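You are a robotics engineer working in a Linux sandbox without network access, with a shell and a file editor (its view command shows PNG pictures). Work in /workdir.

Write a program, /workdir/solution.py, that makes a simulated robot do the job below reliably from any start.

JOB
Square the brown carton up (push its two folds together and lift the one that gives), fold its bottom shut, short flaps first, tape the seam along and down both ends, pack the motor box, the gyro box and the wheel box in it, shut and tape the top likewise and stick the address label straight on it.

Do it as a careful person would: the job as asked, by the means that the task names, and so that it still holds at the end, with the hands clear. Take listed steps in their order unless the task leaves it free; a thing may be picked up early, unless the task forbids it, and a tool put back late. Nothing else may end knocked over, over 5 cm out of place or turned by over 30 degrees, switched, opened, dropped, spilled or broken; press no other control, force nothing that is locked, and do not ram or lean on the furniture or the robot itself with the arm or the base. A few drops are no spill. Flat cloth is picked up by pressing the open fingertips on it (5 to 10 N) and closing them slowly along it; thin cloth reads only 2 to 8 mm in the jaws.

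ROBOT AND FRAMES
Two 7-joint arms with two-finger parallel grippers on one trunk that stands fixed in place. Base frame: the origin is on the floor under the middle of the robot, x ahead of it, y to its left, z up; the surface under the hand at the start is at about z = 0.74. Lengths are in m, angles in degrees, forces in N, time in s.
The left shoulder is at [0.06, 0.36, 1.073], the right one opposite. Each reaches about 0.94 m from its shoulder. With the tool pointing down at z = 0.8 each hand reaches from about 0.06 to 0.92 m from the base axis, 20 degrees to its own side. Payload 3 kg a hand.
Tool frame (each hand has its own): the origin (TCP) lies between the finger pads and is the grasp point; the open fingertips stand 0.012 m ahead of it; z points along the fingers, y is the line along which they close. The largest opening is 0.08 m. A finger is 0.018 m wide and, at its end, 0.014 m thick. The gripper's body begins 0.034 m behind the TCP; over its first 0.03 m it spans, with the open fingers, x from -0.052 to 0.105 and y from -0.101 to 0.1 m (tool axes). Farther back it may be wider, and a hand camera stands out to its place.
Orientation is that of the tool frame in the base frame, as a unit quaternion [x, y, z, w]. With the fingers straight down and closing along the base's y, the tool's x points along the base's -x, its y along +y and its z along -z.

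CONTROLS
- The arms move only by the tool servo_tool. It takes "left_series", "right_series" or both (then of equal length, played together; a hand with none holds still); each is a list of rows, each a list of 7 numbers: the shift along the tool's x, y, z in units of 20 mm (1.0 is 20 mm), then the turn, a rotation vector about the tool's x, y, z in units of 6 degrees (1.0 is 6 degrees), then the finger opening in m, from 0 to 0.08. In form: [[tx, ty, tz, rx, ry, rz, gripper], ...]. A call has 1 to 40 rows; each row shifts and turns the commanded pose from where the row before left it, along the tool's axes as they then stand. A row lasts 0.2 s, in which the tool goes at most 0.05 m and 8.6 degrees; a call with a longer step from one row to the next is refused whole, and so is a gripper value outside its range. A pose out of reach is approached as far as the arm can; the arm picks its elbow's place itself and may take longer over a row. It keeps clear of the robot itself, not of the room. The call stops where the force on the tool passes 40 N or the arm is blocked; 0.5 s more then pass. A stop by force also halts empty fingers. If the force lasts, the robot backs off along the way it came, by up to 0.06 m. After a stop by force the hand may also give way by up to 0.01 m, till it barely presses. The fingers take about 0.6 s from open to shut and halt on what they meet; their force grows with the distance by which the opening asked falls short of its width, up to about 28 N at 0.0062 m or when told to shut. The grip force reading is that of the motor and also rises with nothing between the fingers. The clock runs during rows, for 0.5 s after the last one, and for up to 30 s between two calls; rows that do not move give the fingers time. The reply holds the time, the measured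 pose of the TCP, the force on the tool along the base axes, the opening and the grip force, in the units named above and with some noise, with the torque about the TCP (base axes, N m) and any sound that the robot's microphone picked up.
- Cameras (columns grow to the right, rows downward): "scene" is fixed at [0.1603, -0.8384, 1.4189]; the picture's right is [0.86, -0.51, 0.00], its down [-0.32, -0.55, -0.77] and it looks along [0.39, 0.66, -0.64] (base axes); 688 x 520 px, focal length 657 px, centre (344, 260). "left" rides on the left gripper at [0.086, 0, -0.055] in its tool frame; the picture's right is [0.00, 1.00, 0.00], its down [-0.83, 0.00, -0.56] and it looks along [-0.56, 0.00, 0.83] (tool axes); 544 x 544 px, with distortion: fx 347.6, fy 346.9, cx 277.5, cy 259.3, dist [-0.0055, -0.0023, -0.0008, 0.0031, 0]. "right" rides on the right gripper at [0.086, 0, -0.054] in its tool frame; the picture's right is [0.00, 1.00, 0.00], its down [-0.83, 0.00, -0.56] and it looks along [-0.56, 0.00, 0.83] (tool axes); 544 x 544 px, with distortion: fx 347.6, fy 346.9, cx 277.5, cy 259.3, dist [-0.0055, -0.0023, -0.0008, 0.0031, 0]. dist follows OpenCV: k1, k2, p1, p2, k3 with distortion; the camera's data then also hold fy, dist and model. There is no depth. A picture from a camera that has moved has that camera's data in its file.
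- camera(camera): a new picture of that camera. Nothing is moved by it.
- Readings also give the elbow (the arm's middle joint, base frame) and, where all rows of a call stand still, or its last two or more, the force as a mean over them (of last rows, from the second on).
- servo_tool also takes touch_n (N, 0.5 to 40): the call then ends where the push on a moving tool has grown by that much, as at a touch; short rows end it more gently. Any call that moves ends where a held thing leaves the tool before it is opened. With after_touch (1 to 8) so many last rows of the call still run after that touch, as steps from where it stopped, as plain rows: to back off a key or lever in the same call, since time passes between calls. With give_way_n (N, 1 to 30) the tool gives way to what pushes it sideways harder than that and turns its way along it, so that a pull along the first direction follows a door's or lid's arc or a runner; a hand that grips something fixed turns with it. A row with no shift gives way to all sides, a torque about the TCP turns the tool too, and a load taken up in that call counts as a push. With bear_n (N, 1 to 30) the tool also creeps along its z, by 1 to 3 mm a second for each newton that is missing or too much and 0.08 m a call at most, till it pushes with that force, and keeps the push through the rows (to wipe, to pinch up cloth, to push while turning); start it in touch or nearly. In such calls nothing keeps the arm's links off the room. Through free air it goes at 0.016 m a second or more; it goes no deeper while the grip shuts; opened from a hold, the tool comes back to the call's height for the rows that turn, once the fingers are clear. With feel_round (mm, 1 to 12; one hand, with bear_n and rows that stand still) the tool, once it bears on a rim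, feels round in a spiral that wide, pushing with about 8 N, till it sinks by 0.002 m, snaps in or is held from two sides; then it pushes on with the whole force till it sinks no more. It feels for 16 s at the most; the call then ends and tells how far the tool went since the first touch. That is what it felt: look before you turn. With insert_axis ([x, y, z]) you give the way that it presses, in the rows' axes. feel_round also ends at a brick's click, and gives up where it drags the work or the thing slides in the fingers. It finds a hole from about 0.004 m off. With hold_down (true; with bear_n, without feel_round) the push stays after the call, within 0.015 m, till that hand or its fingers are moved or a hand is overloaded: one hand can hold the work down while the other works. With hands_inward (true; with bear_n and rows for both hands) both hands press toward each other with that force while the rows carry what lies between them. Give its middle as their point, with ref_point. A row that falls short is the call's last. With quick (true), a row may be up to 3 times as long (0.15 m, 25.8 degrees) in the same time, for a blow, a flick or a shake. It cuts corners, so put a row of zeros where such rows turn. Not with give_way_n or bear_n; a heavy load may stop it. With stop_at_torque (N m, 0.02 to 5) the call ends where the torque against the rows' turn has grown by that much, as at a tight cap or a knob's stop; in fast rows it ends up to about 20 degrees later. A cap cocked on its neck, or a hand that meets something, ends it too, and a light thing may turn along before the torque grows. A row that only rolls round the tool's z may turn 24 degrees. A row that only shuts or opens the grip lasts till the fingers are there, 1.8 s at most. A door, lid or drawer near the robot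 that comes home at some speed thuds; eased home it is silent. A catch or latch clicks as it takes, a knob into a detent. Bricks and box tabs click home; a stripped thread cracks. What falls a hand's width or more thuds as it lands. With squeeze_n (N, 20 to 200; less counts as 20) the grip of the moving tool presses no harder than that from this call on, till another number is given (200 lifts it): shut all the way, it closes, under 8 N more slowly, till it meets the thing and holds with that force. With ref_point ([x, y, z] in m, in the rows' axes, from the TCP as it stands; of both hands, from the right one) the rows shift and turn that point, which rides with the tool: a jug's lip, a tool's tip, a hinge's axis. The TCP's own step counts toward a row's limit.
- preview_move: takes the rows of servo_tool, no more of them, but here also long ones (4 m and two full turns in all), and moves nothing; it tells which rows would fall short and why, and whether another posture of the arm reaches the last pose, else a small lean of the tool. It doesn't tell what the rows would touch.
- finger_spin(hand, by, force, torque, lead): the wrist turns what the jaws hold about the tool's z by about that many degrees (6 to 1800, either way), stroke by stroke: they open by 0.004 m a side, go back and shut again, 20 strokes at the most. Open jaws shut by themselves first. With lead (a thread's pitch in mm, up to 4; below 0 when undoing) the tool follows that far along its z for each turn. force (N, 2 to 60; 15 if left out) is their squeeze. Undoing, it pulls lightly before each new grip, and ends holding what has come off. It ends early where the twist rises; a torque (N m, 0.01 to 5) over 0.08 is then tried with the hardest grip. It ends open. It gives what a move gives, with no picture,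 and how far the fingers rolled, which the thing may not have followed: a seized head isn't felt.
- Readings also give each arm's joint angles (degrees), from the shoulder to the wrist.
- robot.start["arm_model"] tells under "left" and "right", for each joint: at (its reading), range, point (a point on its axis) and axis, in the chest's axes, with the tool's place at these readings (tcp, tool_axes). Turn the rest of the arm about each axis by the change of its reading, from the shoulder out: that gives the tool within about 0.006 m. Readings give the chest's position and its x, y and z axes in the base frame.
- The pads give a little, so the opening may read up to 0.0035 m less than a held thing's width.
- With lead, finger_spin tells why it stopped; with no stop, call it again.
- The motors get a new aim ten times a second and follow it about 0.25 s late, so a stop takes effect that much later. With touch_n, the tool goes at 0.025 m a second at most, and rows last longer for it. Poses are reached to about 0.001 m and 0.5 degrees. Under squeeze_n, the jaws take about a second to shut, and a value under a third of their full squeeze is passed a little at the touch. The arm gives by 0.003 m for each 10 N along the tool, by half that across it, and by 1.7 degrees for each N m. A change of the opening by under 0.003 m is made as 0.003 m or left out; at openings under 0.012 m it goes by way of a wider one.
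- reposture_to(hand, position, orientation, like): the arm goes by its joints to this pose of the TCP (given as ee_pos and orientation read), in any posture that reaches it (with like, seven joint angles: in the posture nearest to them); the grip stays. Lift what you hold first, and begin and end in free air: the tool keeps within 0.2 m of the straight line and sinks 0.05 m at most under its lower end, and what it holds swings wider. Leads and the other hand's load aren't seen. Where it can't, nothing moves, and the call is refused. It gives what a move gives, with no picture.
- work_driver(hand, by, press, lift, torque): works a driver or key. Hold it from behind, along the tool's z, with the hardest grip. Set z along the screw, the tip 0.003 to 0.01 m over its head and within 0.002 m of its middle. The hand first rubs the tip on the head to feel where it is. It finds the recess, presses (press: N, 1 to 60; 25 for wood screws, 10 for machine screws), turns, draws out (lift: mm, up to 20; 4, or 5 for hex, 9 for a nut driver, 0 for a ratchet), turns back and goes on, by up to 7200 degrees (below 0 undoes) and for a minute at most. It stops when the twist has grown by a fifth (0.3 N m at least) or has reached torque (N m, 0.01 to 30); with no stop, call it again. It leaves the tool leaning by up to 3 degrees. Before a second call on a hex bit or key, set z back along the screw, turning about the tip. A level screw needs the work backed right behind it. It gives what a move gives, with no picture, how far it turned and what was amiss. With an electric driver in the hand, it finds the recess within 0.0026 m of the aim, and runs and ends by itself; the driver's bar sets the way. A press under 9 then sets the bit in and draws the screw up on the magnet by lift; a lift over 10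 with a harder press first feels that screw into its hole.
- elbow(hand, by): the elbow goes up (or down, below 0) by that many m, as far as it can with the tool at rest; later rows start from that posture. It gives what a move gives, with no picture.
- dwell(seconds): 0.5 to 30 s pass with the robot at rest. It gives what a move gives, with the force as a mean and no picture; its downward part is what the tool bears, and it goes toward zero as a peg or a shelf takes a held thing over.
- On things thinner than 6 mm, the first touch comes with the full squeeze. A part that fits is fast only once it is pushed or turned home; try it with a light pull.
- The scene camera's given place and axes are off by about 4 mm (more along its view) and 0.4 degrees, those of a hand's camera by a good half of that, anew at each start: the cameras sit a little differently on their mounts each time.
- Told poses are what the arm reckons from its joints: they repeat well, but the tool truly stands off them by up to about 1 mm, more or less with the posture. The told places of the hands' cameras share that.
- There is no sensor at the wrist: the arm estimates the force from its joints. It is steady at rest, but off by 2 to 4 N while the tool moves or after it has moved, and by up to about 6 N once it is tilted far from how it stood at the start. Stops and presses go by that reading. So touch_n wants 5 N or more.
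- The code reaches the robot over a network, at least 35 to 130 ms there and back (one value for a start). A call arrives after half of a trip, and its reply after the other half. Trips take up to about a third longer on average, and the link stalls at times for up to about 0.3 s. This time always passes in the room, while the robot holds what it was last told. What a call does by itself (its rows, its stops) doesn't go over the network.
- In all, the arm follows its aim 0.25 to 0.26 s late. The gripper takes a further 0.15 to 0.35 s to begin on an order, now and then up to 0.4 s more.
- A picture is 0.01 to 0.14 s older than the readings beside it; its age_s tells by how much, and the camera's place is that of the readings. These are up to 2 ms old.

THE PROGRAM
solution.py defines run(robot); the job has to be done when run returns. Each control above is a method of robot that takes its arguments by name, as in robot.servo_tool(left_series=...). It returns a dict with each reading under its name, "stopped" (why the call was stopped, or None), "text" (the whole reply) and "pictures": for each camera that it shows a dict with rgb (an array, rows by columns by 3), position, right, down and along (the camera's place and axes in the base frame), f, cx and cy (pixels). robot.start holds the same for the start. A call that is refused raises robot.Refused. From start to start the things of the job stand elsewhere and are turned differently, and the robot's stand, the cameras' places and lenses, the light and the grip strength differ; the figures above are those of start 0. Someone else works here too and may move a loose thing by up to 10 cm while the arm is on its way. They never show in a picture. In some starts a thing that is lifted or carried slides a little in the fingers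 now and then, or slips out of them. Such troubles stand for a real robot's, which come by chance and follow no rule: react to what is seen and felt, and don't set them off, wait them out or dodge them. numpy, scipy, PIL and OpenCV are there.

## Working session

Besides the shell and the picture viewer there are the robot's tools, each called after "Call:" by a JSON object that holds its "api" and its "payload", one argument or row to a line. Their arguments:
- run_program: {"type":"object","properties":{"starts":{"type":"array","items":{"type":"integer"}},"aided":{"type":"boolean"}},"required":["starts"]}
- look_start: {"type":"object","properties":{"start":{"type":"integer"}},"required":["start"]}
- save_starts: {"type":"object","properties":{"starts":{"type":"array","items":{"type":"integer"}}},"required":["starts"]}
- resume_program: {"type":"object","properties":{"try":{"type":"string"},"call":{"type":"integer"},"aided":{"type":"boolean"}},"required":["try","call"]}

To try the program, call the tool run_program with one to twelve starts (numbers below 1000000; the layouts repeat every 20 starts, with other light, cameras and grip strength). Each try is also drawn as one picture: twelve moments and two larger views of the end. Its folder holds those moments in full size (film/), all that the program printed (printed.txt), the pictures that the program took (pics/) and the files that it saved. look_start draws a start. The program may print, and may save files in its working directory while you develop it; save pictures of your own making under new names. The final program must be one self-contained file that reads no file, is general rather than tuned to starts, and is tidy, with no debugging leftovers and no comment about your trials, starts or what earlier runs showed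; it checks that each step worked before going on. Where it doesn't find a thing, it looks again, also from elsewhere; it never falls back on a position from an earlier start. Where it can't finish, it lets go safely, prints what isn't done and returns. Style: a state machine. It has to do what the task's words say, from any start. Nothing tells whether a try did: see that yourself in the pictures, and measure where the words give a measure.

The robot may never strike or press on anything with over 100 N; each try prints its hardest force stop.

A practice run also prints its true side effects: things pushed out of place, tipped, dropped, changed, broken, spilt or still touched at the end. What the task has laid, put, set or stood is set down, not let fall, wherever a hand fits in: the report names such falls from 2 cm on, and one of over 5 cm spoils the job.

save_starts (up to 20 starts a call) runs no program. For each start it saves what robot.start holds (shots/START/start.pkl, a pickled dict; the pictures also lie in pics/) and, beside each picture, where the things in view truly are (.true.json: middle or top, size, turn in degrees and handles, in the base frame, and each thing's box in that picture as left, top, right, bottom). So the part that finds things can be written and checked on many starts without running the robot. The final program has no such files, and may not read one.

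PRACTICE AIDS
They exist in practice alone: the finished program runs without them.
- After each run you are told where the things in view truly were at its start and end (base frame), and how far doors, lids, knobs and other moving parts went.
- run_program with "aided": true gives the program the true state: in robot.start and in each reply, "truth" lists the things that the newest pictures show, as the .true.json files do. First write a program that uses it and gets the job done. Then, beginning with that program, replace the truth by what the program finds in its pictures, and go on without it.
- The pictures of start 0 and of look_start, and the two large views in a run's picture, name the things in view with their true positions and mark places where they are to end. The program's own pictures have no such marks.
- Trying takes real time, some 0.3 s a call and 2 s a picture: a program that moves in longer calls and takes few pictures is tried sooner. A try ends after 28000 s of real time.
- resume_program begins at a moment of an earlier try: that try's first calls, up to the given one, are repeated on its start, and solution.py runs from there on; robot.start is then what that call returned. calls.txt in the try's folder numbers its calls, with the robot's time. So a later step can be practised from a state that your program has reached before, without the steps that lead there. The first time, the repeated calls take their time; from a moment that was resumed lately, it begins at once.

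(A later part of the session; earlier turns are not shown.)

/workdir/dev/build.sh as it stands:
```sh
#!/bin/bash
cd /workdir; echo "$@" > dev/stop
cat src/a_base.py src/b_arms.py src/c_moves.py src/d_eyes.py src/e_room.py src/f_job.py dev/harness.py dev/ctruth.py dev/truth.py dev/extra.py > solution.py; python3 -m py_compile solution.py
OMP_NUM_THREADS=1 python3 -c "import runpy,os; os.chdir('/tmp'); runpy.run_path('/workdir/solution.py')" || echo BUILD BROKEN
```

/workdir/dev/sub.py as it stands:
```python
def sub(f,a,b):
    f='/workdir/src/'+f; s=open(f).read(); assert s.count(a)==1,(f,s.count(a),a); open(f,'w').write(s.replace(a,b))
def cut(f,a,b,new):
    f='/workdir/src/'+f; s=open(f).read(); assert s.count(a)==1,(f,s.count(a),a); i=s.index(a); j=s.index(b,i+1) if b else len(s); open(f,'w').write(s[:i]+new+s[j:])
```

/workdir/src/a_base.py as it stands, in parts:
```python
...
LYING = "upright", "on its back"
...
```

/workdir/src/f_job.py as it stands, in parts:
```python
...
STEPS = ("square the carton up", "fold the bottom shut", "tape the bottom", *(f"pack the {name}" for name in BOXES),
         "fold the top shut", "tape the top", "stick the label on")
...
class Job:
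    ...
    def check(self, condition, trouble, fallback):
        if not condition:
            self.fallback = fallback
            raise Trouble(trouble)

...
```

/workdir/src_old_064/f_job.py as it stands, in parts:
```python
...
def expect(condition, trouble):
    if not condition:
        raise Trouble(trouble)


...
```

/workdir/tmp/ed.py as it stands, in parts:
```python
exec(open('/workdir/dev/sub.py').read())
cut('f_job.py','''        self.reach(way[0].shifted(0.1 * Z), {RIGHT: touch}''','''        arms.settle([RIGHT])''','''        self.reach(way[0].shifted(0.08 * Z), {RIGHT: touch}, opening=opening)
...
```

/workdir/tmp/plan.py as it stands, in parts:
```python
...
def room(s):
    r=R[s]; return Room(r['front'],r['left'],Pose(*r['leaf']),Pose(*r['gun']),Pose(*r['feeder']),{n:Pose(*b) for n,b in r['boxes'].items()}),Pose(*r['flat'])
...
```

```bash
cd /workdir; head -c 18000 src/f_job.py
```

```text
# ---------------------------------------------------------------- the job

def station(x, z, lean, lever=0.0):
    return vec(x, z, lean, lever)


class Roller:
    """Leads the tape gun's roller over the carton and learns from its touch where it truly is.

    A station tells where the roller is, how the gun leans, and by what angle the hand is turned on beyond that.
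    That levers the handle in the jaws, which is the only way to press hard enough on an end wall.
    """

    def __init__(self, arms, carton, grip, start):
        self.arms, self.carton, self.grip, self.station = arms, carton, grip, station(*start)
        self.skew = np.clip(handy_yaw(carton.p) - carton.yaw, 0, 12)
        self.slid = 0.0  # how much farther the gun sticks out of the hand than it should
        self.gap = arms.gap(RIGHT)
        self.lever = np.interp(arms.reading[RIGHT + "_finger_force"], (20, 29), (17, 6))

    def go(self, *stops):
        stops = [station(*stop) for stop in stops]
        way = [self.carton @ gun_at(x, z, lean, self.skew) @ self.grip.shifted(-self.slid * X) @ twist(Z, lever)
               for x, z, lean, lever in close_stations(self.station, *stops)]
        self.station = stops[-1]
        self.arms.persist({RIGHT: way + way[-1:]}, tries=2)

    def give(self):
        """How far the roller stays behind its aim, in the carton's axes."""
        roller = self.grip.inverse()(ROLLER)
        return (self.arms.pose(RIGHT)(roller) - self.arms.aim[RIGHT](roller)) @ self.carton.R

    def bear(self, give):
        """Presses the roller on the lid till the arm and the jaws together give by that much."""
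        for _ in range(7):
            levered = (self.arms.gap(RIGHT) - self.gap) / FINGER_WIDTH
            excess = self.give()[2] + levered * abs((gun_at(*self.station[:3]) @ self.grip).p[0] - self.station[0]) - give
            if abs(excess) < 0.001:
                return
            self.slid += np.clip(excess, -0.0055, 0.012) / cos(self.station[2])
            self.go(self.station + station(-0.0015, 0, 0))
        raise Trouble("the roller did not find the lid")

    def roll_on_wall(self, x, start, stop, lean):
        """Rolls from start to stop on an end wall, ever harder till the tape is heard to unwind."""
        for _ in range(3):
            self.go((x, start, lean, np.sign(x) * (self.lever - 4)))
            self.arms.heard = ""
            self.go((x, stop, lean, np.sign(x) * self.lever))
            if "rip" in self.arms.heard:
                return
            self.lever += 4
        raise Trouble("the tape did not stick")

    def climb(self, goal):
        """Leads the roller over the far edge to that x: upward while it is held back, else onward."""
        for _ in range(14):
            if self.give()[0] > 0.003:
                self.slid += 0.003
                self.go(self.station)
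            elif self.station[0] > goal:
                self.go(self.station - station(0.004, 0, 0))
            else:
                return
        raise Trouble("the roller did not get over the edge")

    def cut(self):
        """Tips the gun forward till its blade is heard to part the tape."""
        x, z, lean, lever = self.station
        self.arms.heard = ""
        for by in range(8, 29, 4):
            self.go((x, z - 0.0004 * (by + 2), lean + by, lever - by / 8))
            if "snap" in self.arms.heard:
                return
        raise Trouble("the tape was not cut")

    def leave(self):
        """Takes the gun off the carton, up and to the right."""
        x, z, lean, _ = self.station
        clear = x + math.copysign(0.022, x) * (z < LID)
        self.go((clear, z, lean), (clear, LID + 0.05, 0.6 * lean), (np.clip(x, -LENGTH, LENGTH), LID + 0.08, 0))
        self.arms.shift([RIGHT], vec(-x, -0.15, 0))


STEPS = ("square the carton up", "fold the bottom shut", "tape the bottom", *(f"pack the {name}" for name in BOXES),
         "fold the top shut", "tape the top", "stick the label on")
MOST_TROUBLES = 4  # in one state at one stage of the job


class Job:
    """The state machine. A state looks, checks the step before it, does its own and returns the next state.

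    After trouble the job goes on with self.fallback, which is the same state unless that has named another.
    """

    def __init__(self, robot):
        self.arms = Arms(robot)
        self.mount_errors = dict.fromkeys(HANDS, ORIGIN)
        self.whites = dict.fromkeys(HANDS)
        self.room = self.flat = self.tube = self.shear = self.carton = self.flaps = self.bench = self.fallback = None
        self.end = "bottom"
        self.stacks = {-1: 0.0, 1: 0.0}  # of boxes at the carton's near and far ends
        self.done = set()
        self.visits, self.troubles = Counter(), Counter()
        self.visit = 0

    def run(self):
        state = self.survey
        while state:
            state = self.step(state)
        self.let_go()
        undone = [step for step in STEPS if step not in self.done]
        print("Not done: " + ", ".join(undone) + "." if undone else "The job is done.")

    def step(self, state):
        stage = state.__name__, self.end, sum(step.startswith("pack") for step in self.done)
        self.visits[stage] += 1
        self.visit, self.fallback = self.visits[stage], state
        try:
            return state()
        except Trouble as trouble:
            print(f"{state.__name__}: {trouble}")
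            self.troubles[stage] += 1
            return self.fallback if self.troubles[stage] < MOST_TROUBLES else None

    def let_go(self):
        """Sets down what a hand still holds and takes the hands away."""
        with suppress(Trouble):
            self.arms.set_down(HANDS)
        with suppress(Trouble):
            self.arms.park()

    # -- looking

    def picture(self, hand):
        arms = self.arms
        arms.dwell(0.5)
        view = View(arms.robot.camera(camera=hand)["pictures"][hand], arms.pose(hand), arms.gap(hand), self.whites[hand])
        self.whites[hand] = view.white
        return view.correct(self.mount_errors[hand])

    def look(self, viewpoints):
        self.arms.set_down(viewpoints)
        self.arms.travel({hand: within_reach(hand, pose) for hand, pose in viewpoints.items()}, opening=0.08)
        return [self.picture(hand) for hand in viewpoints]

    def overview(self):
        """Views of the whole table, by the hands in turn, and from elsewhere at each visit."""
        aside = (0, 0.05, -0.05)[(self.visit - 1) % 3]
        return [view for x, elevation in ((0.45, 84), (0.66, 78))
                for view in self.look({hand: viewpoint(vec(x, y + aside, TABLE), 180, elevation, 0.5)
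                                       for hand, y in ((LEFT, 0.06), (RIGHT, -0.34))})]

    def search(self, name, shapes, ys):
        """The key of the shape in which a thing has come to rest beside the carton, and its pose."""
        room = self.room

        def of_table(views):
            self.arms.park()
            return [view.without_floor(room.front, room.left) for view in views]

        def likeliest(views, xs, ys):
            carton = map(self.carton, carton_shape(self.carton.p[2] - TABLE, 0, self.flaps.values()))
            for part in [*carton, *(block.outline() for block in room.box_blocks(name))]:
                for view in views:
                    view.hide(part)
            return find_likeliest(views, shapes, xs, ys)

        views = of_table(self.overview())
        self.carton, self.flaps = find_carton(views, self.carton, self.flaps)
        x, y, _ = likeliest(views, (room.front, room.leaflet.p[0] + 0.05), ys)[1].p
        views = [view for attempt in range(3) for view in self.look({LEFT if y > -0.15 else RIGHT: above((x, y), attempt)})]
        return likeliest(of_table(views), (x - 0.1, x + 0.1), (y - 0.1, y + 0.1))

    def seek(self, viewpoints, finder):
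        """What the finder sees from the first of a few viewpoints that shows it."""
        for attempt in range(2):
            with suppress(Unseen):
                return finder(self.look(viewpoints(attempt)))
        return finder(self.look(viewpoints(2)))

    def see(self, hand, shape, last_seen):
        return self.seek(lambda attempt: {hand: above(last_seen(shape.mark), attempt)},
                         lambda views: find_near(views, shape, last_seen))

    def see_flat(self):
        self.flat = self.seek(lambda attempt: {RIGHT: above(self.flat.p + 0.03 * X, attempt)}, find_flat)
        return self.flat

    def see_tube(self):
        guess = self.tube
        self.tube, self.shear = self.seek(lambda attempt: around(guess, attempt), lambda views: find_tube(views, guess))
        return self.tube

    def see_carton(self):
        for _ in range(2):
            guess = self.carton
            self.carton, self.flaps = self.seek(lambda attempt: around(guess, attempt),
                                                lambda views: find_carton(views, guess, self.flaps))
            if apart(guess, self.carton) < 0.04:
                break
        return self.carton

    def check(self, condition, trouble, fallback):
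        if not condition:
            self.fallback = fallback
            raise Trouble(trouble)

    # -- moving

    def work(self, frame, beats, **options):
        return self.arms.move(at(frame, beats), **options)

    def reach(self, frame, beat, **options):
        self.arms.travel({hand: frame @ pose for hand, pose in beat.items()}, **options)

    def carry(self, frames, beat, **options):
        """Moves a frame through those poses while the hands keep their places in it."""
        self.arms.move({hand: [frame @ pose for frame in frames] for hand, pose in beat.items()}, **options)

    def check_clamp(self):
        expect(self.arms.squeeze() > 0.002, "the carton is not between the hands", Lost)

    def slide(self, hand, way, touch):
        """From just above, presses the fingertips on a thing and draws it along; touch is the hand's pose in its frame."""
        self.carry([way[0].shifted(0.003 * Z)], {hand: touch}, step=0.012)
        self.carry([way[0].shifted(-0.004 * Z)], {hand: touch}, step=0.003)
        self.arms.persist({hand: [frame.shifted(-0.004 * Z) @ touch for frame in between(way)]}, step=0.009)
        self.arms.shift([hand], 0.04 * Z, step=0.015)

    def shift_box(self, name, way, touch, opening):
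        self.arms.travel({LEFT: (way[0] @ touch).shifted(0.05 * Z)}, opening=opening)
        find_again([self.picture(LEFT)], self.room.box_shape(name), self.room.boxes[name])
        self.slide(LEFT, way, touch)
        self.room.boxes[name] = self.see(LEFT, self.room.box_shape(name), way[-1])

    # -- states: making ready

    def survey(self):
        views = self.overview()
        for hand, own in zip(HANDS, (views[0::2], views[1::2])):
            error = find_mount_error(own)
            self.mount_errors[hand] = self.mount_errors[hand] + error
            for view in own:
                view.correct(error)
        front, left = find_table(views)
        self.flat = find_flat(views)
        self.room = Room(front, left, find_leaflet(views, front), find(views, GUN, WORK_X, (-0.7, -0.2)),
                         find(views, FEEDER, WORK_X, (-0.25, 0.35)),
                         {name: find(views, box_shape(name, size), WORK_X, (-0.3, 0.35)) for name, size in BOXES.items()})
        self.arms.park()
        return self.make_room

    def make_room(self):
        self.fallback = self.survey
        shift = self.visit <= 6 and self.room.box_in_the_way(self.flat)
        if not shift:
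            self.arms.park([LEFT])
            return self.place_flat
        self.shift_box(*shift)
        return self.make_room

    def place_flat(self):
        self.fallback = self.survey
        flat = self.see_flat()
        way = [level(flat), *self.room.place_to_square(flat).way]
        if apart(flat, way[-1]) < 0.004 and flat.angle_to(way[-1]) < 2 or self.visit > 6:
            return self.square_up
        touch = Pose(vec(0, 0, TABLE + 0.023), turned(Z, -way[0].blend(way[-1], 0.5).yaw) @ DOWN)
        self.arms.travel({RIGHT: (way[0] @ touch).shifted(0.05 * Z)}, opening=0.08)
        find_again([self.picture(RIGHT)], FLAT, flat, 0.025)
        last = way[-1].p - way[-2].p
        beyond = place(*(way[-1].p + last * 0.003 / max(np.linalg.norm(last), 0.003)),
                       way[-1].yaw + np.clip(wrap(way[-1].yaw - way[0].yaw), -3, 3))
        self.slide(RIGHT, way + [beyond], touch)
        self.flat = way[-1].shifted(TABLE * Z)
        return self.place_flat

    # -- states: squaring the carton and standing it up

    def square_up(self):
        arms, flat = self.arms, self.flat
        self.fallback = self.survey
        self.reach(flat.shifted(0.05 * Z), at_both_folds(), opening=0.04)
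        find_again([self.picture(hand) for hand in HANDS], FLAT, flat)
        self.work(flat.shifted(0.008 * Z), [at_both_folds()], step=0.02)
        self.work(flat, [at_both_folds()], step=0.003)
        self.work(flat, [{LEFT: backstop(-0.007)}], step=0.0015, touch_n=6)
        floor = (flat.inverse() @ arms.aim[LEFT]).p[2] - backstop().p[2] + 0.0003
        self.work(flat, [{LEFT: backstop(floor), RIGHT: at_right_fold(0.138, 0.0082)}], step=0.004)
        self.tube, self.fallback = flat @ TUBE_ON_FLAT, self.place_tube
        for stretch in ((2, 48, 2), (48, 58, 1), (58, 68, 1), (68, 98, 2)):
            beats = [{LEFT: backstop(floor + rise), RIGHT: at_right_fold(x, z)} for x, z, rise in map(opening_arc, span(*stretch))]
            arms.persist(at(flat, beats), tries=4)
        base = flat @ place(-0.023, 0, 0)
        self.work(flat, backing_off(floor + 0.014), step=0.03)
        for hand in HANDS:
            arms.shift([hand], 0.015 * Z)
            self.work(base, [{hand: on_top_wall(103, rise)[hand]} for rise in (0.02, 0.001)], step=0.006)
        self.overbend(base, 103)
        return self.place_tube

    def overbend(self, base, start):
        """Leans the tube past square and holds it so, since it springs back."""
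        self.work(base, [on_top_wall(angle) for angle in span(start, OVERBEND, 2)])
        self.arms.dwell(10)
        self.work(base, [on_top_wall(angle, 0.008 * ramp(angle, 125, 95)) for angle in span(OVERBEND, 95, 4)])
        self.arms.shift(HANDS, 0.05 * Z, step=0.01)

    def square_again(self):
        self.fallback = self.place_tube
        base = level(self.tube) @ place(-WIDTH * sin(self.shear), 0, TABLE)
        self.arms.park()
        self.reach(base, on_top_wall(90 - self.shear, 0.03), opening=0.04)
        self.work(base, [on_top_wall(90 - self.shear, 0.001)], step=0.004)
        self.overbend(base, 90 - self.shear)
        return self.place_tube

    def place_tube(self):
        self.fallback = self.turn_to_bench if self.carton else self.survey
        tube = self.see_tube()
        self.check(self.shear < 11, "the carton is not square", self.square_again)
        self.done.add("square the carton up")
        self.fallback = self.place_tube
        goal = self.room.place_to_tip(tube).way[0].shifted(ON_SIDE * Z)
        if apart(tube, goal) < 0.004 and tube.angle_to(goal) < 2 or self.visit > 2:
            return self.stand_up
        self.arms.park()
        self.reach(tube, tube_hold(0.025, 0.06), opening=HOLD_OPENING)
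        with self.arms.undone_on_trouble():
            self.work(tube, [tube_hold(0.015)], step=0.02)
            self.work(tube, [tube_hold(-0.004)], step=0.004)
            self.check_clamp()
            self.carry(between([tube, tube.shifted(0.09 * Z), goal.shifted(0.09 * Z)]), tube_hold(-0.004))
            self.check_clamp()
            self.work(goal, [tube_hold(-0.004, 0.012)], step=0.012)
            self.work(goal, [tube_hold(-0.004)], step=0.004)
        self.tube = goal
        self.work(goal, [tube_hold(0.015)], step=0.006)
        self.work(goal, [tube_hold(0.025, 0.06)])
        return self.place_tube

    def stand_up(self):
        tube, goal = self.tube, self.room.place_to_stand().way[0].shifted(ON_FLAPS * Z)
        lifted, stood = tube.shifted(0.12 * Z), goal @ twist(X, -90)
        self.carton, self.flaps, self.fallback = goal @ twist(Z, 180), dict.fromkeys(FLAPS, 0), self.place_tube
        self.arms.park()
        self.reach(tube.shifted(0.1 * Z), tube_clamp(0.03), opening=CLAMP_OPENING)
        with self.arms.undone_on_trouble():
            self.work(tube, [tube_clamp(0.018)], step=0.025)
            self.work(tube, [tube_clamp(-0.004)], step=0.004)
            self.work(lifted, [tube_clamp(-0.004)], step=0.012)
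            self.check_clamp()
            self.carry([lifted.blend(goal.shifted(0.08 * Z), share) @ twist(X, -90 * share) for share in span(0, 1, 1 / 18)],
                       tube_clamp(-0.004))
            self.check_clamp()
            self.work(stood.shifted(0.015 * Z), [tube_clamp(-0.004)], step=0.015)
            self.work(stood, [tube_clamp(-0.004)], step=0.005)
        self.fallback = self.turn_to_bench
        self.work(stood, [tube_clamp(0.018)], step=0.006)
        self.work(stood.shifted(0.15 * Z), [tube_clamp(0.05)])
        self.arms.park()
        return self.turn_to_bench

    def turn_to_bench(self):
        arms, carton = self.arms, self.see_carton()
        bench = self.bench = self.bench or self.room.bench("bottom").way[0].shifted(ON_FLAPS * Z)
        if apart(carton, bench) < 0.012 and carton.angle_to(bench) < 5 or self.visit > 4:
            return self.fold_short_flaps
        arms.travel({LEFT: PARK[LEFT], RIGHT: carton @ flap_pinch(0.06)}, opening=0.04)
        with arms.undone_on_trouble():
            self.work(carton, [{RIGHT: flap_pinch()}], step=0.02)
            arms.grip(RIGHT, 0)
            self.carry([carton, *between([carton, bench])], {RIGHT: flap_pinch(0.012)})
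            self.work(bench, [{RIGHT: flap_pinch()}], step=0.004)
        self.carton = bench
        arms.grip(RIGHT, 0.025)
        self.work(bench, [{RIGHT: flap_pinch(0.07)}])
        return self.turn_to_be
```

```bash
cd /workdir; tail -c +18001 src/f_job.py
```

```text
nch

    # -- states: shutting an end

    def folded(self, *flaps):
        return all(self.flaps[flap] > 25 for flap in flaps)

    def fold_short_flaps(self):
        arms = self.arms
        carton = self.see_carton() if self.end == "top" or self.visit > 1 else self.carton
        arc, way = [(0.005, 0.047), (0.021, 0.036)], [(0.03, 0.023), (0.03, -0.007)]
        if self.end == "bottom":
            way += [(0.026, -0.022), (0.02, -0.03), (0.014, -0.034)]
        arms.park()
        arms.reposture(RIGHT, within_reach(RIGHT, carton @ on_short_flaps(-0.018, 0.19)[RIGHT]), ELBOW_OUT)
        self.reach(carton, on_short_flaps(-0.018, 0.1), opening=SHORT_OPENING, height=0)
        with arms.undone_on_trouble():
            self.work(carton, [on_short_flaps(-0.018, 0.052)], step=0.02)
            self.work(carton, [on_short_flaps(*stop) for stop in arc + way], step=0.005)
        arms.dwell(6)
        self.work(carton, [on_short_flaps(*stop) for stop in way[::-1]], step=0.008)
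        self.work(carton, [on_short_flaps(0.03, 0.055), on_short_flaps(-0.01, 0.1)])
        arms.travel({LEFT: PARK[LEFT]}, height=0)
        self.flaps.update(far=60, near=60)
        return self.fold_long_flaps

    def fold_long_flaps(self):
        arms, carton = self.arms, self.see_carton()
        self.check(self.folded("far", "near"), "a short flap stayed up", self.fold_short_flaps)
        first = max(min(self.flaps["left"], self.flaps["right"], 0) - 14, -85)
        over, beside = on_long_flaps(first, 0.08, 0.018), on_long_flaps(first, 0, 0.018 * ramp(first, -40, -70))
        sweep = [on_long_flaps(angle) for angle in span(first - 1, 55, 5)]
        arms.park()
        if self.end == "bottom":
            self.reach(carton, over, opening=0.06)
            self.work(carton, [beside], step=0.02)
            self.work(carton, sweep)
        else:
            self.reach(carton, {LEFT: on_both_short_flaps(0.09), RIGHT: over[RIGHT]}, opening=0.08)
            self.work(carton, [{LEFT: on_both_short_flaps(-0.004), RIGHT: beside[RIGHT]}], step=0.008)
            self.work(carton, [{RIGHT: beat[RIGHT]} for beat in sweep])
            self.work(carton, [{LEFT: pose} for pose in (on_both_short_flaps(0.08).shifted(0.07 * Y), over[LEFT], beside[LEFT])], step=0.015)
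            self.work(carton, [{LEFT: beat[LEFT]} for beat in sweep])
        self.flaps.update(left=50, right=50)
        self.work(carton, [on_long_flaps(angle) for angle in span(55, 92, 5)])
        arms.dwell(4)
        self.work(carton, [on_long_flaps(angle) for angle in span(92, 30, 10)] + [on_long_flaps(25, 0.08)])
        return self.hold_shut

    # -- states: taping an end

    def hold_shut(self):
        """Holds the long flaps down with the left hand, and looks where that has left the carton."""
        self.flaps.update(left=50, right=50)
        arms, carton = self.arms, self.see_carton()
        self.check(self.folded("left", "right"), "a long flap stayed up", self.fold_long_flaps)
        arms.park()
        self.reach(carton, {LEFT: across_seam(0.08), RIGHT: across_far_end(0.08)}, opening=0.06)
        self.work(carton, [{RIGHT: across_far_end(-0.004)}], step=0.007)
        self.work(carton, [{LEFT: across_seam(-0.012)}], step=0.007)
        view, = self.look({RIGHT: from_the_right(carton)})
        for part in hand_parts(arms.gap(LEFT)):
            view.hide(arms.pose(LEFT)(corners(*part)))
        seen, flaps = find_carton([view], carton, dict.fromkeys(FLAPS, 90))
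        self.carton = seen if apart(carton, seen) > 0.009 or carton.angle_to(seen) > 4 else carton.blend(seen, 0.3)
        expect(min(flaps.values()) > 70, "the flaps are not held shut")
        self.done.add(f"fold the {self.end} shut")
        return self.take_gun

    def take_gun(self):
        arms, room = self.arms, self.room
        room.gun = self.see(RIGHT, GUN, room.gun)
        arms.travel({RIGHT: (room.gun @ GUN_GRIP).shifted(0.07 * Z)}, opening=GUN_OPENING)
        room.gun = find_again([self.picture(RIGHT)], GUN, room.gun)
        room.gun_away, self.fallback = True, self.put_gun_back
        with arms.undone_on_trouble():
            arms.move({RIGHT: [room.gun @ GUN_GRIP]}, step=0.01)
            arms.grip(RIGHT, 0, squeeze_n=FULL_SQUEEZE)
            expect(0.017 < arms.gap(RIGHT) < 0.027, "the tape gun was missed")
            arms.move({RIGHT: gun_raised(room.gun, GUN_GRIP)}, step=0.02)
        return self.tape

    def tape(self):
        arms, carton = self.arms, self.carton
        self.fallback = self.put_gun_back
        start = (LENGTH + BOARD + 0.03, LID + 0.06, 10)
        arms.travel({RIGHT: (carton @ gun_at(0.08, LID + 0.07, 0) @ GUN_GRIP).shifted(-0.18 * carton.R[:, 1])}, height=1.1)
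        arms.move({RIGHT: [carton @ gun_at(*start) @ GUN_GRIP]}, step=0.03)
        grip = find_gun_grip(self.picture(RIGHT))
        expect(grip.angle_to(GUN_GRIP) < 12, "the tape gun has tipped in the fingers")
        roller = Roller(arms, carton, grip, start)
        try:
            self.roll_tape_on(roller)
        finally:
            roller.leave()
        return self.put_gun_back

    def roll_tape_on(self, roller):
        """Up the far end, along the seam and down the near end, while the left hand holds the carton."""
        carton, end, top = self.carton, LENGTH + BOARD, LID
        roller.go((end + 0.028, top - TAIL, FAR_LEAN))
        roller.roll_on_wall(end + ROLLER_RADIUS, top - TAIL, top - 0.026, FAR_LEAN)
        roller.go((end + ROLLER_RADIUS, top - 0.003, 10, roller.lever + 2))
        roller.slid += CREEP * roller.lever
        roller.go((end + ROLLER_RADIUS, top, 12, 3), (end + 0.007, top + 0.013, 15))
        roller.climb(end - 0.009)
        roller.go((end - 0.013, top + 0.0065, 15))
        roller.bear(0.0042)
        roller.go((end - 0.075, top + 0.0065, 15))
        self.work(carton, [{LEFT: across_seam(0.05)}], step=0.015)
        way = [across_seam(0.05).shifted(0.1 * Y), beside_seam(0.04).shifted(0.04 * Y), beside_seam(0.01)]
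        self.work(carton, [{LEFT: pose} for pose in way], opening=0.08)
        self.work(carton, [{LEFT: beside_seam(-0.009)}], step=0.005)
        roller.go((-0.03, top + 0.007, -10), (-end + 0.025, top + 0.0055, -38), (-end + 0.012, top + 0.0055, -46))
        roller.bear(0.0046)
        roller.go((-end + 0.002, top + 0.0055, -50), (-end - 0.007, top + 0.009, -55), (-end - 0.017, top + 0.004, -55),
                  (-end - 0.015, top - 0.006, -55), (-end - 0.006, top - 0.01, -55, -1))
        roller.roll_on_wall(-end - 0.008, top - 0.018, top - TAIL + 0.004, -55)
        roller.cut()

    def put_gun_back(self):
        arms, gun = self.arms, self.room.gun
        if arms.holds(RIGHT):
            arms.travel({RIGHT: gun_raised(gun, GUN_GRIP)[-1]}, height=1.1)
            grip = find_gun_grip(self.picture(RIGHT)) if self.visit < 3 else GUN_GRIP
            arms.move({RIGHT: gun_raised(gun, grip.shifted(-0.008 * X))[::-1]}, step=0.012)
            arms.grip(RIGHT, GUN_OPENING)
            arms.shift([RIGHT], 0.08 * Z)
        self.flaps, self.fallback = dict.fromkeys(FLAPS, 90), self.find_gun
        arms.park([LEFT])
        find_again(self.look({RIGHT: above(gun(ROLL))}), GUN, gun, 0.03)
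        self.room.gun_away = False
        return self.check_tape

    def find_gun(self):
        """Looks for the gun that has slipped away, and brings it a step nearer to lying in its place."""
        room, shapes = self.room, {rest: fallen_gun_shape(rest) for rest in GUN_RESTS}
        rest, gun = self.search(GUN.name, shapes, (room.right - 0.15, 0))
        lies = gun @ GUN_RESTS[rest]
        if apart(lies, room.gun) < 0.03 and lies.angle_to(room.gun) < 12:
            room.gun, room.gun_away = lies, False
            return self.check_tape
        self.check(self.visit < 8, "the tape gun cannot be brought back", None)
        shift = room.gun_hemmed_in(rest, gun, self.carton)
        if shift:
            self.drag_gun(*shift)
        else:
            expect(rest in LYING, "the tape gun is out of reach")
            self.lift_gun(gun @ at_handle_end(rest))
            self.lay_gun_down()
        return self.find_gun

    def drag_gun(self, way, touch, opening):
        arms = self.arms
        self.reach(way[0].shifted(0.08 * Z), {RIGHT: touch}, opening=opening)
        self.work(way[0].shifted(0.025 * Z), [{RIGHT: touch}], step=0.01)
        self.work(way[0].shifted(-0.015 * Z), [{RIGHT: touch}], step=0.0015, touch_n=6)
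        pressing = way[0].inverse() @ arms.aim[RIGHT].shifted(-0.002 * Z)
        self.carry(way[:1] + between(way), {RIGHT: pressing}, step=0.009, bear_n=10)
        arms.settle([RIGHT])

    def lift_gun(self, hand):
        """Lifts the gun by the end of its handle, so that it swings down between the fingers and hangs above the carton."""
        arms = self.arms
        arms.travel({RIGHT: hand.shifted(0.1 * Z)}, opening=GUN_OPENING)
        arms.move({RIGHT: [hand]}, step=0.01)
        arms.grip(RIGHT, 0, squeeze_n=LIGHT_SQUEEZE)
        expect(arms.holds(RIGHT), "the tape gun was missed")
        rises = 0.2, self.carton.p[2] + 0.4 - hand.p[2]
        arms.move({RIGHT: [within_reach(RIGHT, hand.shifted(rise * Z)) for rise in rises]}, step=0.015)

    def lay_gun_down(self):
        """Swings the hanging gun's nose forward, sets it on the table and lowers the handle into its place."""
        arms, home, shifts = self.arms, self.room.gun, laying_down()
        ahead = -shifts[-1][0]
        arms.travel({RIGHT: within_reach(RIGHT, home @ over_handle_end(ahead, 0.31, 0))}, height=arms.aim[RIGHT].p[2])
        arms.move({RIGHT: [within_reach(RIGHT, home @ over_handle_end(ahead, 0.31, lean)) for lean in (30, 55, 30, 0)]}, turn=5)
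        self.work(home, [{RIGHT: over_handle_end(ahead, 0.2, 0)}], touch_n=6)
        rise = arms.aim[RIGHT].p[2] - home.p[2]
        self.work(home, [{RIGHT: over_handle_end(ahead + x, rise + z, 0)} for x, _, z in shifts] + [{RIGHT: over_handle_end(0, 0.003, 12)}], step=0.01)
        arms.grip(RIGHT, GUN_OPENING)

    def check_tape(self):
        carton = self.see_carton()
        taped = any(is_taped(self.look(facing_ends(carton, attempt)), carton) for attempt in range(3))
        self.check(taped and min(self.flaps.values()) > 70, "the tape does not hold the seam from end to end", self.hold_shut)
        self.done.add(f"tape the {self.end}")
        return self.turn_over if self.end == "bottom" else self.take_label

    # -- states: packing

    def turn_over(self):
        arms = self.arms
        carton = self.see_carton() if self.visit > 1 else self.carton
        upright, goal = carton @ twist(Y, 180), self.room.bench("top").way[0].shifted(ON_BOTTOM * Z)
        lifted, high = carton.shifted(0.1 * Z), place(0.53, -0.17, 0.985, 10)
        arms.park()
        arms.reposture(LEFT, upright.shifted(0.17 * Z) @ side_clamp(-25, 0.05)[LEFT], WRIST_ACROSS)
        self.reach(upright.shifted(0.07 * Z), side_clamp(-30, 0.04), opening=0.06, height=0)
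        with arms.undone_on_trouble():
            self.work(upright, [side_clamp(-45, 0.02)], step=0.02)
            self.work(upright, [side_clamp(-45, -0.006)], step=0.004)
            self.carry([pose @ twist(Y, 180) for pose in (lifted, high)], side_clamp(-45, -0.006), step=0.015)
            self.check_clamp()
            self.work(high @ twist(Y, 180), [side_clamp(lean, -0.006) for lean in span(-45, -1, 5)])
            self.carry([high @ twist(Y, angle) for angle in span(-180, 0, 6)], side_clamp(-1, -0.006))
            self.work(high, [side_clamp(lean, -0.006) for lean in span(0, 30, 5)])
            self.check_clamp()
            self.carry([goal.shifted(rise * Z) for rise in (0.13, 0.02)], side_clamp(30, -0.006), step=0.015)
            self.work(goal, [side_clamp(30, -0.006)], step=0.004)
        self.carton, self.flaps, self.end, self.fallback = goal, dict.fromkeys(FLAPS, 0), "top", self.splay
        self.work(goal, [side_clamp(30, 0.02)], step=0.006)
        self.work(goal.shifted(0.16 * Z), [side_clamp(30, 0.06)])
        arms.park()
        return self.splay

    def splay(self):
        """Bends the long top flaps outward, so that a hand fits between them."""
        arms, carton = self.arms, self.see_carton()
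        arms.park()
        self.reach(carton, in_long_flaps(16, 0.05), opening=0.06)
        with arms.undone_on_trouble():
            self.work(carton, [in_long_flaps(16)], step=0.01)
            self.work(carton, [in_long_flaps(angle) for angle in span(16, -85, 6)])
        arms.dwell(5)
        self.flaps.update(left=-47, right=-47)
        self.work(carton, [in_long_flaps(angle) for angle in span(-85, -15, 10)] + [in_long_flaps(-15, 0.07)])
        return self.pack

    def pack(self):
        arms, room, carton = self.arms, self.room, self.see_carton()
        self.check(max(self.flaps["left"], self.flaps["right"]) < -25, "a long flap did not stay open", self.splay)
        name = next(iter(room.boxes))
        size, shape, self.fallback = room.sizes[name], room.box_shape(name), self.find_box
        end = min(self.stacks, key=lambda end: max(self.stacks[end] + size[2], STACK))
        arms.park()
        room.boxes[name] = self.see(LEFT, shape, room.boxes[name])
        shift = self.visit <= 3 and room.box_hemmed_in(name, carton)
        if shift:
            self.shift_box(name, *shift)
        arms.travel({LEFT: room.grasp(name, carton)[0].shifted(0.06 * Z)}, opening=size[1] + GRASP_SLACK)
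        room.boxes[name] = find_again([self.picture(LEFT)], shape, room.boxes[name])
        hand, clear = room.grasp(name, carton)
        body = (hand.inverse() @ room.boxes[name])(corners(-size / 2, size / 2))
        with arms.undone_on_trouble():
            arms.move({LEFT: [hand.shifted(0.03 * Z), hand]}, step=0.012)
            arms.grip(LEFT, 0, squeeze_n=BOX_SQUEEZE)
            expect(abs(arms.gap(LEFT) - size[1] + 0.002) < 0.005, f"the {name} was missed")
            if clear < SCANT / 2:
                carton, _ = find_carton(self.look({RIGHT: from_the_right(carton)}), carton, self.flaps)
                arms.park([RIGHT])
            arms.travel({LEFT: carton @ in_carton(end, 0.17)}, height=0.96)
            slipped = find_slip(self.picture(LEFT), name, body, [X, Z])(body)
            slid, sunk = (slipped - body)[:, 0].mean(), slipped[:, 2].max() - body[:, 2].max()
            expect(abs(slid) < 0.016 and sunk < 0.02, f"the {name} has slid in the fingers")
            spot, top = carton @ place(end * np.clip(slid, -0.008, 0.008), 0, 0), FLOOR + self.stacks[end] + size[2]
            self.work(spot, [{LEFT: in_carton(end, max(0.06, top + 0.04))}], step=0.02)
            self.work(spot, [{LEFT: in_carton(end, max(top + max(sunk - 0.005, 0), 0.002))}], step=0.005, touch_n=15)
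            expect(arms.aim[LEFT].p[2] - carton.p[2] < SHORT_HINGE + sunk, f"the {name} does not go in")
        arms.grip(LEFT, size[1] + 0.006)
        self.work(spot, [{LEFT: in_carton(end, 0.16)}], step=0.02)
        expect(self.picture(LEFT).shows(name, (carton @ in_carton(end, top + 0.004))(body)), f"the {name} is not in the carton")
        return self.packed(name, end, size[2])

    def packed(self, name, end, height):
        del self.room.boxes[name]
        self.stacks[end] += height
        self.done.add(f"pack the {name}")
        return self.pack if self.room.boxes else self.fold_short_flaps

    def find_box(self):
        """Looks for the box that is due; if it has slipped away, it may lie in the carton or on another of its faces."""
        room, carton = self.room, self.see_carton()
        name = next(iter(room.boxes))
        self.arms.park([LEFT])
        with suppress(Unseen):
            return self.packed(name, find_in_carton(self.look({RIGHT: above(carton.p)}), name, carton), STACK)
        sizes = [vec(*np.delete(BOXES[name], up), BOXES[name][up]) for up in range(3)]
        shapes = {up: box_shape(name, size) for up, size in enumerate(sizes)}
        up, room.boxes[name] = self.search(name, shapes, (room.gun.p[1] + 0.1, room.left))
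        room.sizes[name] = sizes[up]
        return self.pack

    # -- states: the label

    def take_label(self):
        arms, room = self.arms, self.room
        arms.park()
        room.feeder = self.see(LEFT, FEEDER, room.feeder)
        label = find_label([self.picture(LEFT)], room.feeder)
        arms.travel({LEFT: label @ on_label(-0.075, 0.05, 38)}, opening=0.06)
        close = find_label([self.picture(LEFT)], room.feeder)
        expect(apart(label, close) < 0.012, "the label has moved")
        label = label.blend(close, 0.5)
        with arms.undone_on_trouble():
            self.work(label, [{LEFT: on_label(-0.065, 0.018, 38)}], step=0.015)
            self.work(label, [{LEFT: on_label(-0.031, 0.018, 38)}], step=0.006)
        arms.grip(LEFT, 0)
        self.work(label, [{LEFT: on_label(-0.028, 0.045, 38)}, {LEFT: on_label(-0.02, 0.09, 38)}], step=0.006)
        expect(not self.picture(LEFT).shows("white", label(LABEL / 2 + 0.015 * X)), "the label stayed on the feeder")
        return self.stick_label

    def stick_label(self):
        """Lays the label's free end on the lid."""
        spot = self.carton @ LABEL_ON_CARTON
        self.reach(spot, {LEFT: on_label(-0.011, 0.09, 42)}, height=1.0)
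        way = ((-0.011, 0.063, 42), (-0.021, 0.05, 45), (-0.028, 0.035, 49), (-0.0314, 0.021, 52))
        self.work(spot, [{LEFT: on_label(*stop)} for stop in way], step=0.004)
        return self.release_label

    def release_label(self):
        """Holds the label's free end down with the right hand while the left lets go."""
        arms, spot = self.arms, self.carton @ LABEL_ON_CARTON
        arms.travel({RIGHT: spot @ label_press(0.06, 0.05, 35)}, opening=0.02, height=1.0)
        self.work(spot, [{RIGHT: label_press(0.03, 0.012, 35)}], step=0.01)
        self.work(spot, [{RIGHT: label_press(0.03, -0.004, 35)}], step=0.004)
        arms.grip(LEFT, 0.008)
        self.fallback = self.press_label
        self.work(spot, [{LEFT: on_label(-0.045, 0.024, 52)}, {LEFT: on_label(-0.07, 0.03, 52)}], step=0.004)
        self.work(spot, [{LEFT: on_label(-0.085, 0.05, 52).shifted(0.05 * Y)}, {LEFT: on_label(-0.085, 0.1, 52).shifted(0.17 * Y)}], step=0.02)
        self.work(spot, [{RIGHT: label_press(0.03, 0.03, 35)}], step=0.01)
        return self.press_label

    def press_label(self):
        spot = self.carton @ LABEL_ON_CARTON
        self.arms.park([LEFT])
        self.reach(spot, {RIGHT: label_press(0.033, 0.03)}, opening=0.02, height=0)
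        for x in (0.033, 0.011, -0.011, -0.033):
            self.work(spot, [{RIGHT: label_press(x, z)} for z in (0.012, -0.0035, -0.0035, 0.012)], step=0.004)
        self.arms.park()
        return self.check_label

    def check_label(self):
        spot = self.see_carton() @ LABEL_ON_CARTON
        self.arms.park([LEFT])
        self.fallback = self.take_label
        label = self.seek(lambda attempt: {RIGHT: above(spot.p, attempt)},
                          lambda views: fit_shape(views, STUCK_LABEL, [spot.p], spot.yaw + span(-90, 90, 6)))
        self.check(abs(wrap(label.yaw - spot.yaw, 180)) < 8, "the label is crooked", None)
        self.done.add("stick the label on")
        return None


def run(robot):
    Job(robot).run()
```

```bash
cd /workdir; cp -r src src_old_114; cat dev/harness.py; cat dev/brief.py; cat dev/truth.py | head -80
```

```text
# ================= dev harness
import pickle, glob, builtins, sys, os, traceback, time as _time
np.set_printoptions(suppress=True,linewidth=200,precision=4)
_log=open('log.txt','w')
def print(*a,**k): builtins.print(*a,file=_log,flush=True)
class Spy:
    def __init__(s,r): s.r=r; s.start=r.start; s.n=0; s.state=''; s.T={}
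    def __getattr__(s,k):
        f=getattr(s.r,k)
        if not callable(f) or k in('preview_move','Refused'): return f
        def g(*a,**kw):
            s.n+=1; r=f(*a,**kw); s.reply=r
            if k=='camera':
                T={t['name'].replace('brown carton','C').strip():t for t in r.get('truth',[]) if 'centre' in t}
                pic=r['pictures'][kw['camera']]
                if getattr(s,'keep',True):
                    os.makedirs('data',exist_ok=True)
                    c=kw['camera']; A=s.job.arms; s.T.update(T); s.last=T
                    pickle.dump(dict(T=T,state=s.state,cam=c,hand=tuple(A.pose(c)) if c in HANDS else None,gap=A.gap(c) if c in HANDS else 0,err=s.job.mount_errors.get(c),white=s.job.whites.get(c),carton=tuple(s.job.carton or ()),pic={k:v for k,v in pic.items() if k!='rgb'},png=cv2.imencode('.png',pic['rgb'])[1]),open('data/%03d_%s_%s.pkl'%(s.n,s.state,kw['camera']),'wb'))
            else:
                extra=[l for l in r['text'].split('\n') if ('out of reach' in l or 'itself' in l)]
                if r['stopped'] and 'changed by' not in r['stopped']: print('   STOP',s.n,r['stopped'][:300])
                snd=[r[k] for k in r if 'heard' in k and r[k] and (VERB or str(r[k]).replace('rip','').strip(', '))]
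                if snd and getattr(s,'sounds',True): print('   SOUND',s.n,snd)
                if extra: print('   NOTE',s.n,str(extra)[:300])
            return r
        return g
def tline(T):
    s=''
    for n,t in sorted(T.items()):
        if n.startswith('C ') and 'now' in t and abs(t['now'])>1.6 and n not in('C back wall',) and not(n=='C right wall' and 'C left wall' in T): s+=' %s=%g'%(''.join(w[0] for w in n.split()[1:]),t['now'])
    if 'C' in T: s+=' | C %s yaw %s tilt %s'%(T['C']['centre'],T['C']['yaw'],T['C']['tilt'])
    return s
def peek(job,*cams,tag=''):
    L=job.arms.reading; f=lambda v,n:' '.join('%.*f'%(n,x) for x in v); T={}
    job.robot.keep=False
    for c in (cams or ('left','right')):
        if c: T.update({t['name'].replace('brown carton','C').strip():t for t in job.robot.camera(camera=c).get('truth',[]) if 'centre' in t})
    job.robot.keep=True
    print('  %d t=%.0f %s'%(job.robot.n,L['time_s'],tag),*['%s[%s] F[%s] g%.1f j4=%.0f|'%(h[0],f(L[h+'_ee_pos'],3),f(L[h+'_ft_force'],0),1000*L[h+'_finger_gap'],L[h+'_joint angles'][3]) for h in HANDS],*[L[k] for k in L if 'heard' in k],tline(T))
    return T
def joints(job):
    L=job.arms.reading
    for h in HANDS: print('     ',h[0],np.round(L[h+'_joint angles']).astype(int),'elbow',np.round(L[h+'_elbow'],2))
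def plain(o):
    if isinstance(o,Pose): return ('__pose__',o.p,o.R)
    if isinstance(o,Counter): return o
    if isinstance(o,dict): return {k:plain(v) for k,v in o.items()}
    if type(o) in(list,tuple): return type(o)(plain(v) for v in o)
    if type(o).__name__ in('Room',): return ('__obj__',type(o).__name__,plain(o.__dict__))
    return o
def unplain(o):
    if type(o) is tuple and len(o)==3 and isinstance(o[0],str):
        if o[0]=='__pose__': return Pose(o[1],o[2])
        if o[0]=='__obj__': x=object.__new__(globals()[o[1]]); x.__dict__.update(unplain(o[2])); return x
    if isinstance(o,Counter): return o
    if isinstance(o,dict): return {k:unplain(v) for k,v in o.items()}
    if type(o) in(list,tuple): return type(o)(unplain(v) for v in o)
    return o
def mark(job,name):
    L=job.arms.reading
    job.arms.dwell(0.5); L=job.arms.reading
    pickle.dump(dict(t=L['time_s'],p=np.r_[L['left_ee_pos'],L['right_ee_pos']],state=name,n=job.robot.n,
        job=plain({k:v for k,v in job.__dict__.items() if k not in('robot','arms') and not callable(v) or isinstance(v,Pose)}),arms=plain(dict(aim=job.arms.aim,opening=job.arms.opening))),open('ck_%03d_%s.pkl'%(job.robot.n,name),'wb'))
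    print('==',name,'call',job.robot.n,'t=%.0f'%L['time_s']); job.robot.state=name
def resume(job):
    st=job.robot.start
    if st['time_s']==0: return None
    key=np.r_[st['left_ee_pos'],st['right_ee_pos']]
    for f in sorted(glob.glob('/workdir/runs/*/ck_*_*.pkl'),reverse=True):
        c=pickle.load(open(f,'rb'))
        if 'job' in c and abs(c['t']-st['time_s'])<0.35 and np.abs(c['p']-key).max()<0.0015:
            job.__dict__.update(unplain(c['job'])); job.arms.__dict__.update(unplain(c['arms'])); job.robot.n=c['n']; print('resumed',f); job.robot.state=c['state']
            if job.room: job.room.__dict__.setdefault('sizes',dict(BOXES)); job.room.__dict__.setdefault('gun_away',c['state'] in('tape','put_gun_back'))
            if 'stacks' not in c['job']: job.stacks[-1]=sum(BOXES[n][2] for n in('motor box','gyro box') if 'pack the '+n in job.done)
            return getattr(job,c['state'])
    raise RuntimeError('no checkpoint')
import sys,glob,re
for d in sorted(glob.glob('/workdir/runs/%s*'%sys.argv[1])):
    print('####',d.split('/')[-1]); state=''
    try: L=open(d+'/log.txt').read().split('\n')
    except OSError: continue
    for l in L:
        if l.startswith('=='): state=l[3:]; continue
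        m=re.search(r'err +(\S+) +(\S+) +(\S+)',l)
        if m:
            if max(abs(float(m[1])),abs(float(m[2])))<6 and abs(float(m[3]))<3: continue
        elif re.match(r' +\d+ (tape gun|carton|tube|label|\w+ box).* at ',l) or 'taped True' in l or re.match(r' +[lr] \[',l) or not l: continue
        if re.search(r"SOUND.*\['(rip, )*snap(, rip)*'\]",l): continue
        m=re.search(r'roller skew (\S+) slid (\S+) gap (\S+)',l)
        if m and abs(float(m[2])-3)<6 and float(m[3])<24: continue
        m=re.search(r'in hand \w+ box \[ *(\S+) +\S+ +(\S+) *\] (\S+)',l)
        if m and abs(float(m[1]))<4.5 and float(m[3])<5: continue
        m=re.search(r'in hand red .*\] (\S+)',l)
        if m and float(m[1])<2.6: continue
        if state: print(' ['+state+']'); state=''
        print(l[:int(sys.argv[2]) if len(sys.argv)>2 else 170])

SPY=[None]; QUAL=[0]
_fit=fit
def fit(*a):
    r=_fit(*a); QUAL[0]=r[1]; return r
def _wrap(name,report):
    f=globals()[name]
    def g(*a,**k):
        try: r=f(*a,**k)
        except Trouble as e: print('   %d %s: %s q%.2f'%(SPY[0].n,name,e,QUAL[0])); raise
        T={}
        for v in a[0]: T.update(getattr(v,'T',{}))
        print('   %d %s'%(SPY[0].n,report(r,T,*a)))
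        return r
    globals()[name]=g
def _shape(P,T,views,shape,*a):
    n=shape.name; e=''
    try:
        if n=='carton': t=T['C']; Q=place(*t['centre'][:2],TABLE,t['yaw'])@place(0.069,0,0)
        elif n=='tape gun': t=T['red tape gun']; Q=place(*t['centre'][:2],GUN_HEIGHT,t['yaw'])@place(-0.0523,-0.0173,0)
        elif n=='label feeder': t=T['address label']; Q=place(*t['centre'][:2],0.815,t['yaw']+90)@place(0.038,0,0)
        elif n=='label': t=T['address label']; Q=place(*t['centre'][:2],0.833,t['yaw']+90)
        else: t=T[n]; Q=place(*t['centre'],t['yaw'])
        e='err '+perr(P,Q,shape.period)
    except KeyError: pass
    q=agreement(views,[(c,w,[P(p) for p in ps]) for c,w,ps in shape.layers])
    if SPY[0].state in('find_gun','find_box'): e='votes %.0f'%q[0]
    return '%s at %.3f %.3f %.0f %s q%.2f'%(n,*P.p[:2],P.yaw,e,q[0]/max(q[1],1))
def _tube(r,T,*a):
    e=''
    try: Q,sh=true_tube(T); e='err %s (%.1f)'%(perr(r[0],Q),sh)
    except Exception: pass
    return 'tube at %.3f %.3f %.0f shear %.1f %s q%.2f'%(*r[0].p[:2],r[0].yaw,r[1],e,QUAL[0])
def _carton(r,T,*a):
    e=''; fs=lambda d:' '.join('%.0f'%x for x in d.values())
    try: Q,fl=true_carton(T,r[0]); e='(%s) err %s sh %s'%(fs(fl),perr(r[0],Q),T.get('C left wall',{}).get('now'))
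    except Exception: pass
    return 'carton at %.3f %.3f %.0f flaps %s %s q%.2f'%(*r[0].p[:2],r[0].yaw,fs(r[1]),e,QUAL[0])
_wrap('fit_shape',_shape); _wrap('find_tube',_tube); _wrap('find_carton',_carton); _wrap('is_taped',lambda r,*a:'taped %s'%r)
_picture=Job.picture
def picture(self,hand):
    v=_picture(self,hand); v.T=self.robot.last; g=v.T.get('red tape gun')
    if g and hand==RIGHT and self.arms.holds(RIGHT):
        a,b=1e3*v.hand.inverse()(g['centre'])-vec(-35,17,0),1e3*v.hand.inverse()(g["handles"][0])-vec(59,0,0)
        if max(np.abs(a).max(),np.abs(b).max())>2.5: print('   gun in hand',np.round(a),np.round(b))
    return v
Job.picture=picture
_leave=Roller.leave
def leave(self): print('   roller skew %.0f slid %.1f gap %.1f'%(self.skew,1e3*self.slid,1e3*self.arms.gap(RIGHT))); _leave(self)
Roller.leave=leave
_cc=Job.check_clamp
def cc(self):
    if self.arms.squeeze()<0.005: print('   squeeze %.1f'%(1e3*self.arms.squeeze()))
    _cc(self)
Job.check_clamp=cc
VERB=False
def run(robot):
    job=Job(Spy(robot)); job.robot=job.arms.robot; SPY[0]=job.robot; job.robot.job=job; state=resume(job); first=state is not None; state=state or job.survey
    stop=open('/workdir/dev/stop').read().split()
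    try:
        while state:
            if not first: mark(job,state.__name__)
            if state.__name__ in stop and not first: break
            first=False; n=sum(job.troubles.values())
            state=job.step(state)
            if sum(job.troubles.values())>n:
                peek(job,'scene','left','right'); joints(job)
                if 'trouble' in stop: break
        else: job.let_go()
    except Exception as e: print('FAIL',traceback.format_exc()[-700:])
    print('end',job.robot.n,job.arms.reading['time_s'],'not done:',[s for s in STEPS if s not in job.done])
_fih=find_slip
def find_slip(view,name,body,w):
    r=_fih(view,name,body,w); e=''
    if name in view.T: e='true %s tilt %s'%(np.round(1e3*(view.hand.inverse()(view.T[name]['centre'])-body.mean(0)),1),view.T[name].get('tilt'))
    if name!='red' or r.angle_to(twist(Z,0))>1.2: print('   in hand',name,np.round(1e3*(r(body)-body).mean(0),1),round(r.angle_to(twist(Z,0)),1),'q%.2f'%QUAL[0],e)
    return r

_search=Job.search
def search(self,name,shapes,*a):
```

```bash
cd /workdir; cat > tmp/e.py <<'EOF'
exec(open('/workdir/dev/sub.py').read())
sub('f_job.py','''         "fold the top shut", "tape the top", "stick the label on")
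MOST_TROUBLES = 4''','''         "fold the top shut", "tape the top", "stick the label on")
MOST_TROUBLES = 5''')
sub('f_job.py','''        undone = [step for step in STEPS if step not in self.done]
''','''        undone = [step for step in STEPS if step not in self.done]
        if self.room and self.room.gun_away:
            undone.append("put the tape gun back")
''')
sub('f_job.py','''        self.check(self.visit < 8, "the tape gun cannot be brought back", None)
''','''        self.check(self.visit < 10, "the tape gun cannot be brought back", self.check_tape)
''')
sub('f_job.py','''        else:
            expect(rest in LYING, "the tape gun is out of reach")
            self.lift_gun''','''        else:
            self.check(rest in LYING, "the tape gun is out of reach", self.check_tape)
            self.lift_gun''')
EOF
python3 tmp/e.py; dev/build.sh
```

```text
(no output)
```

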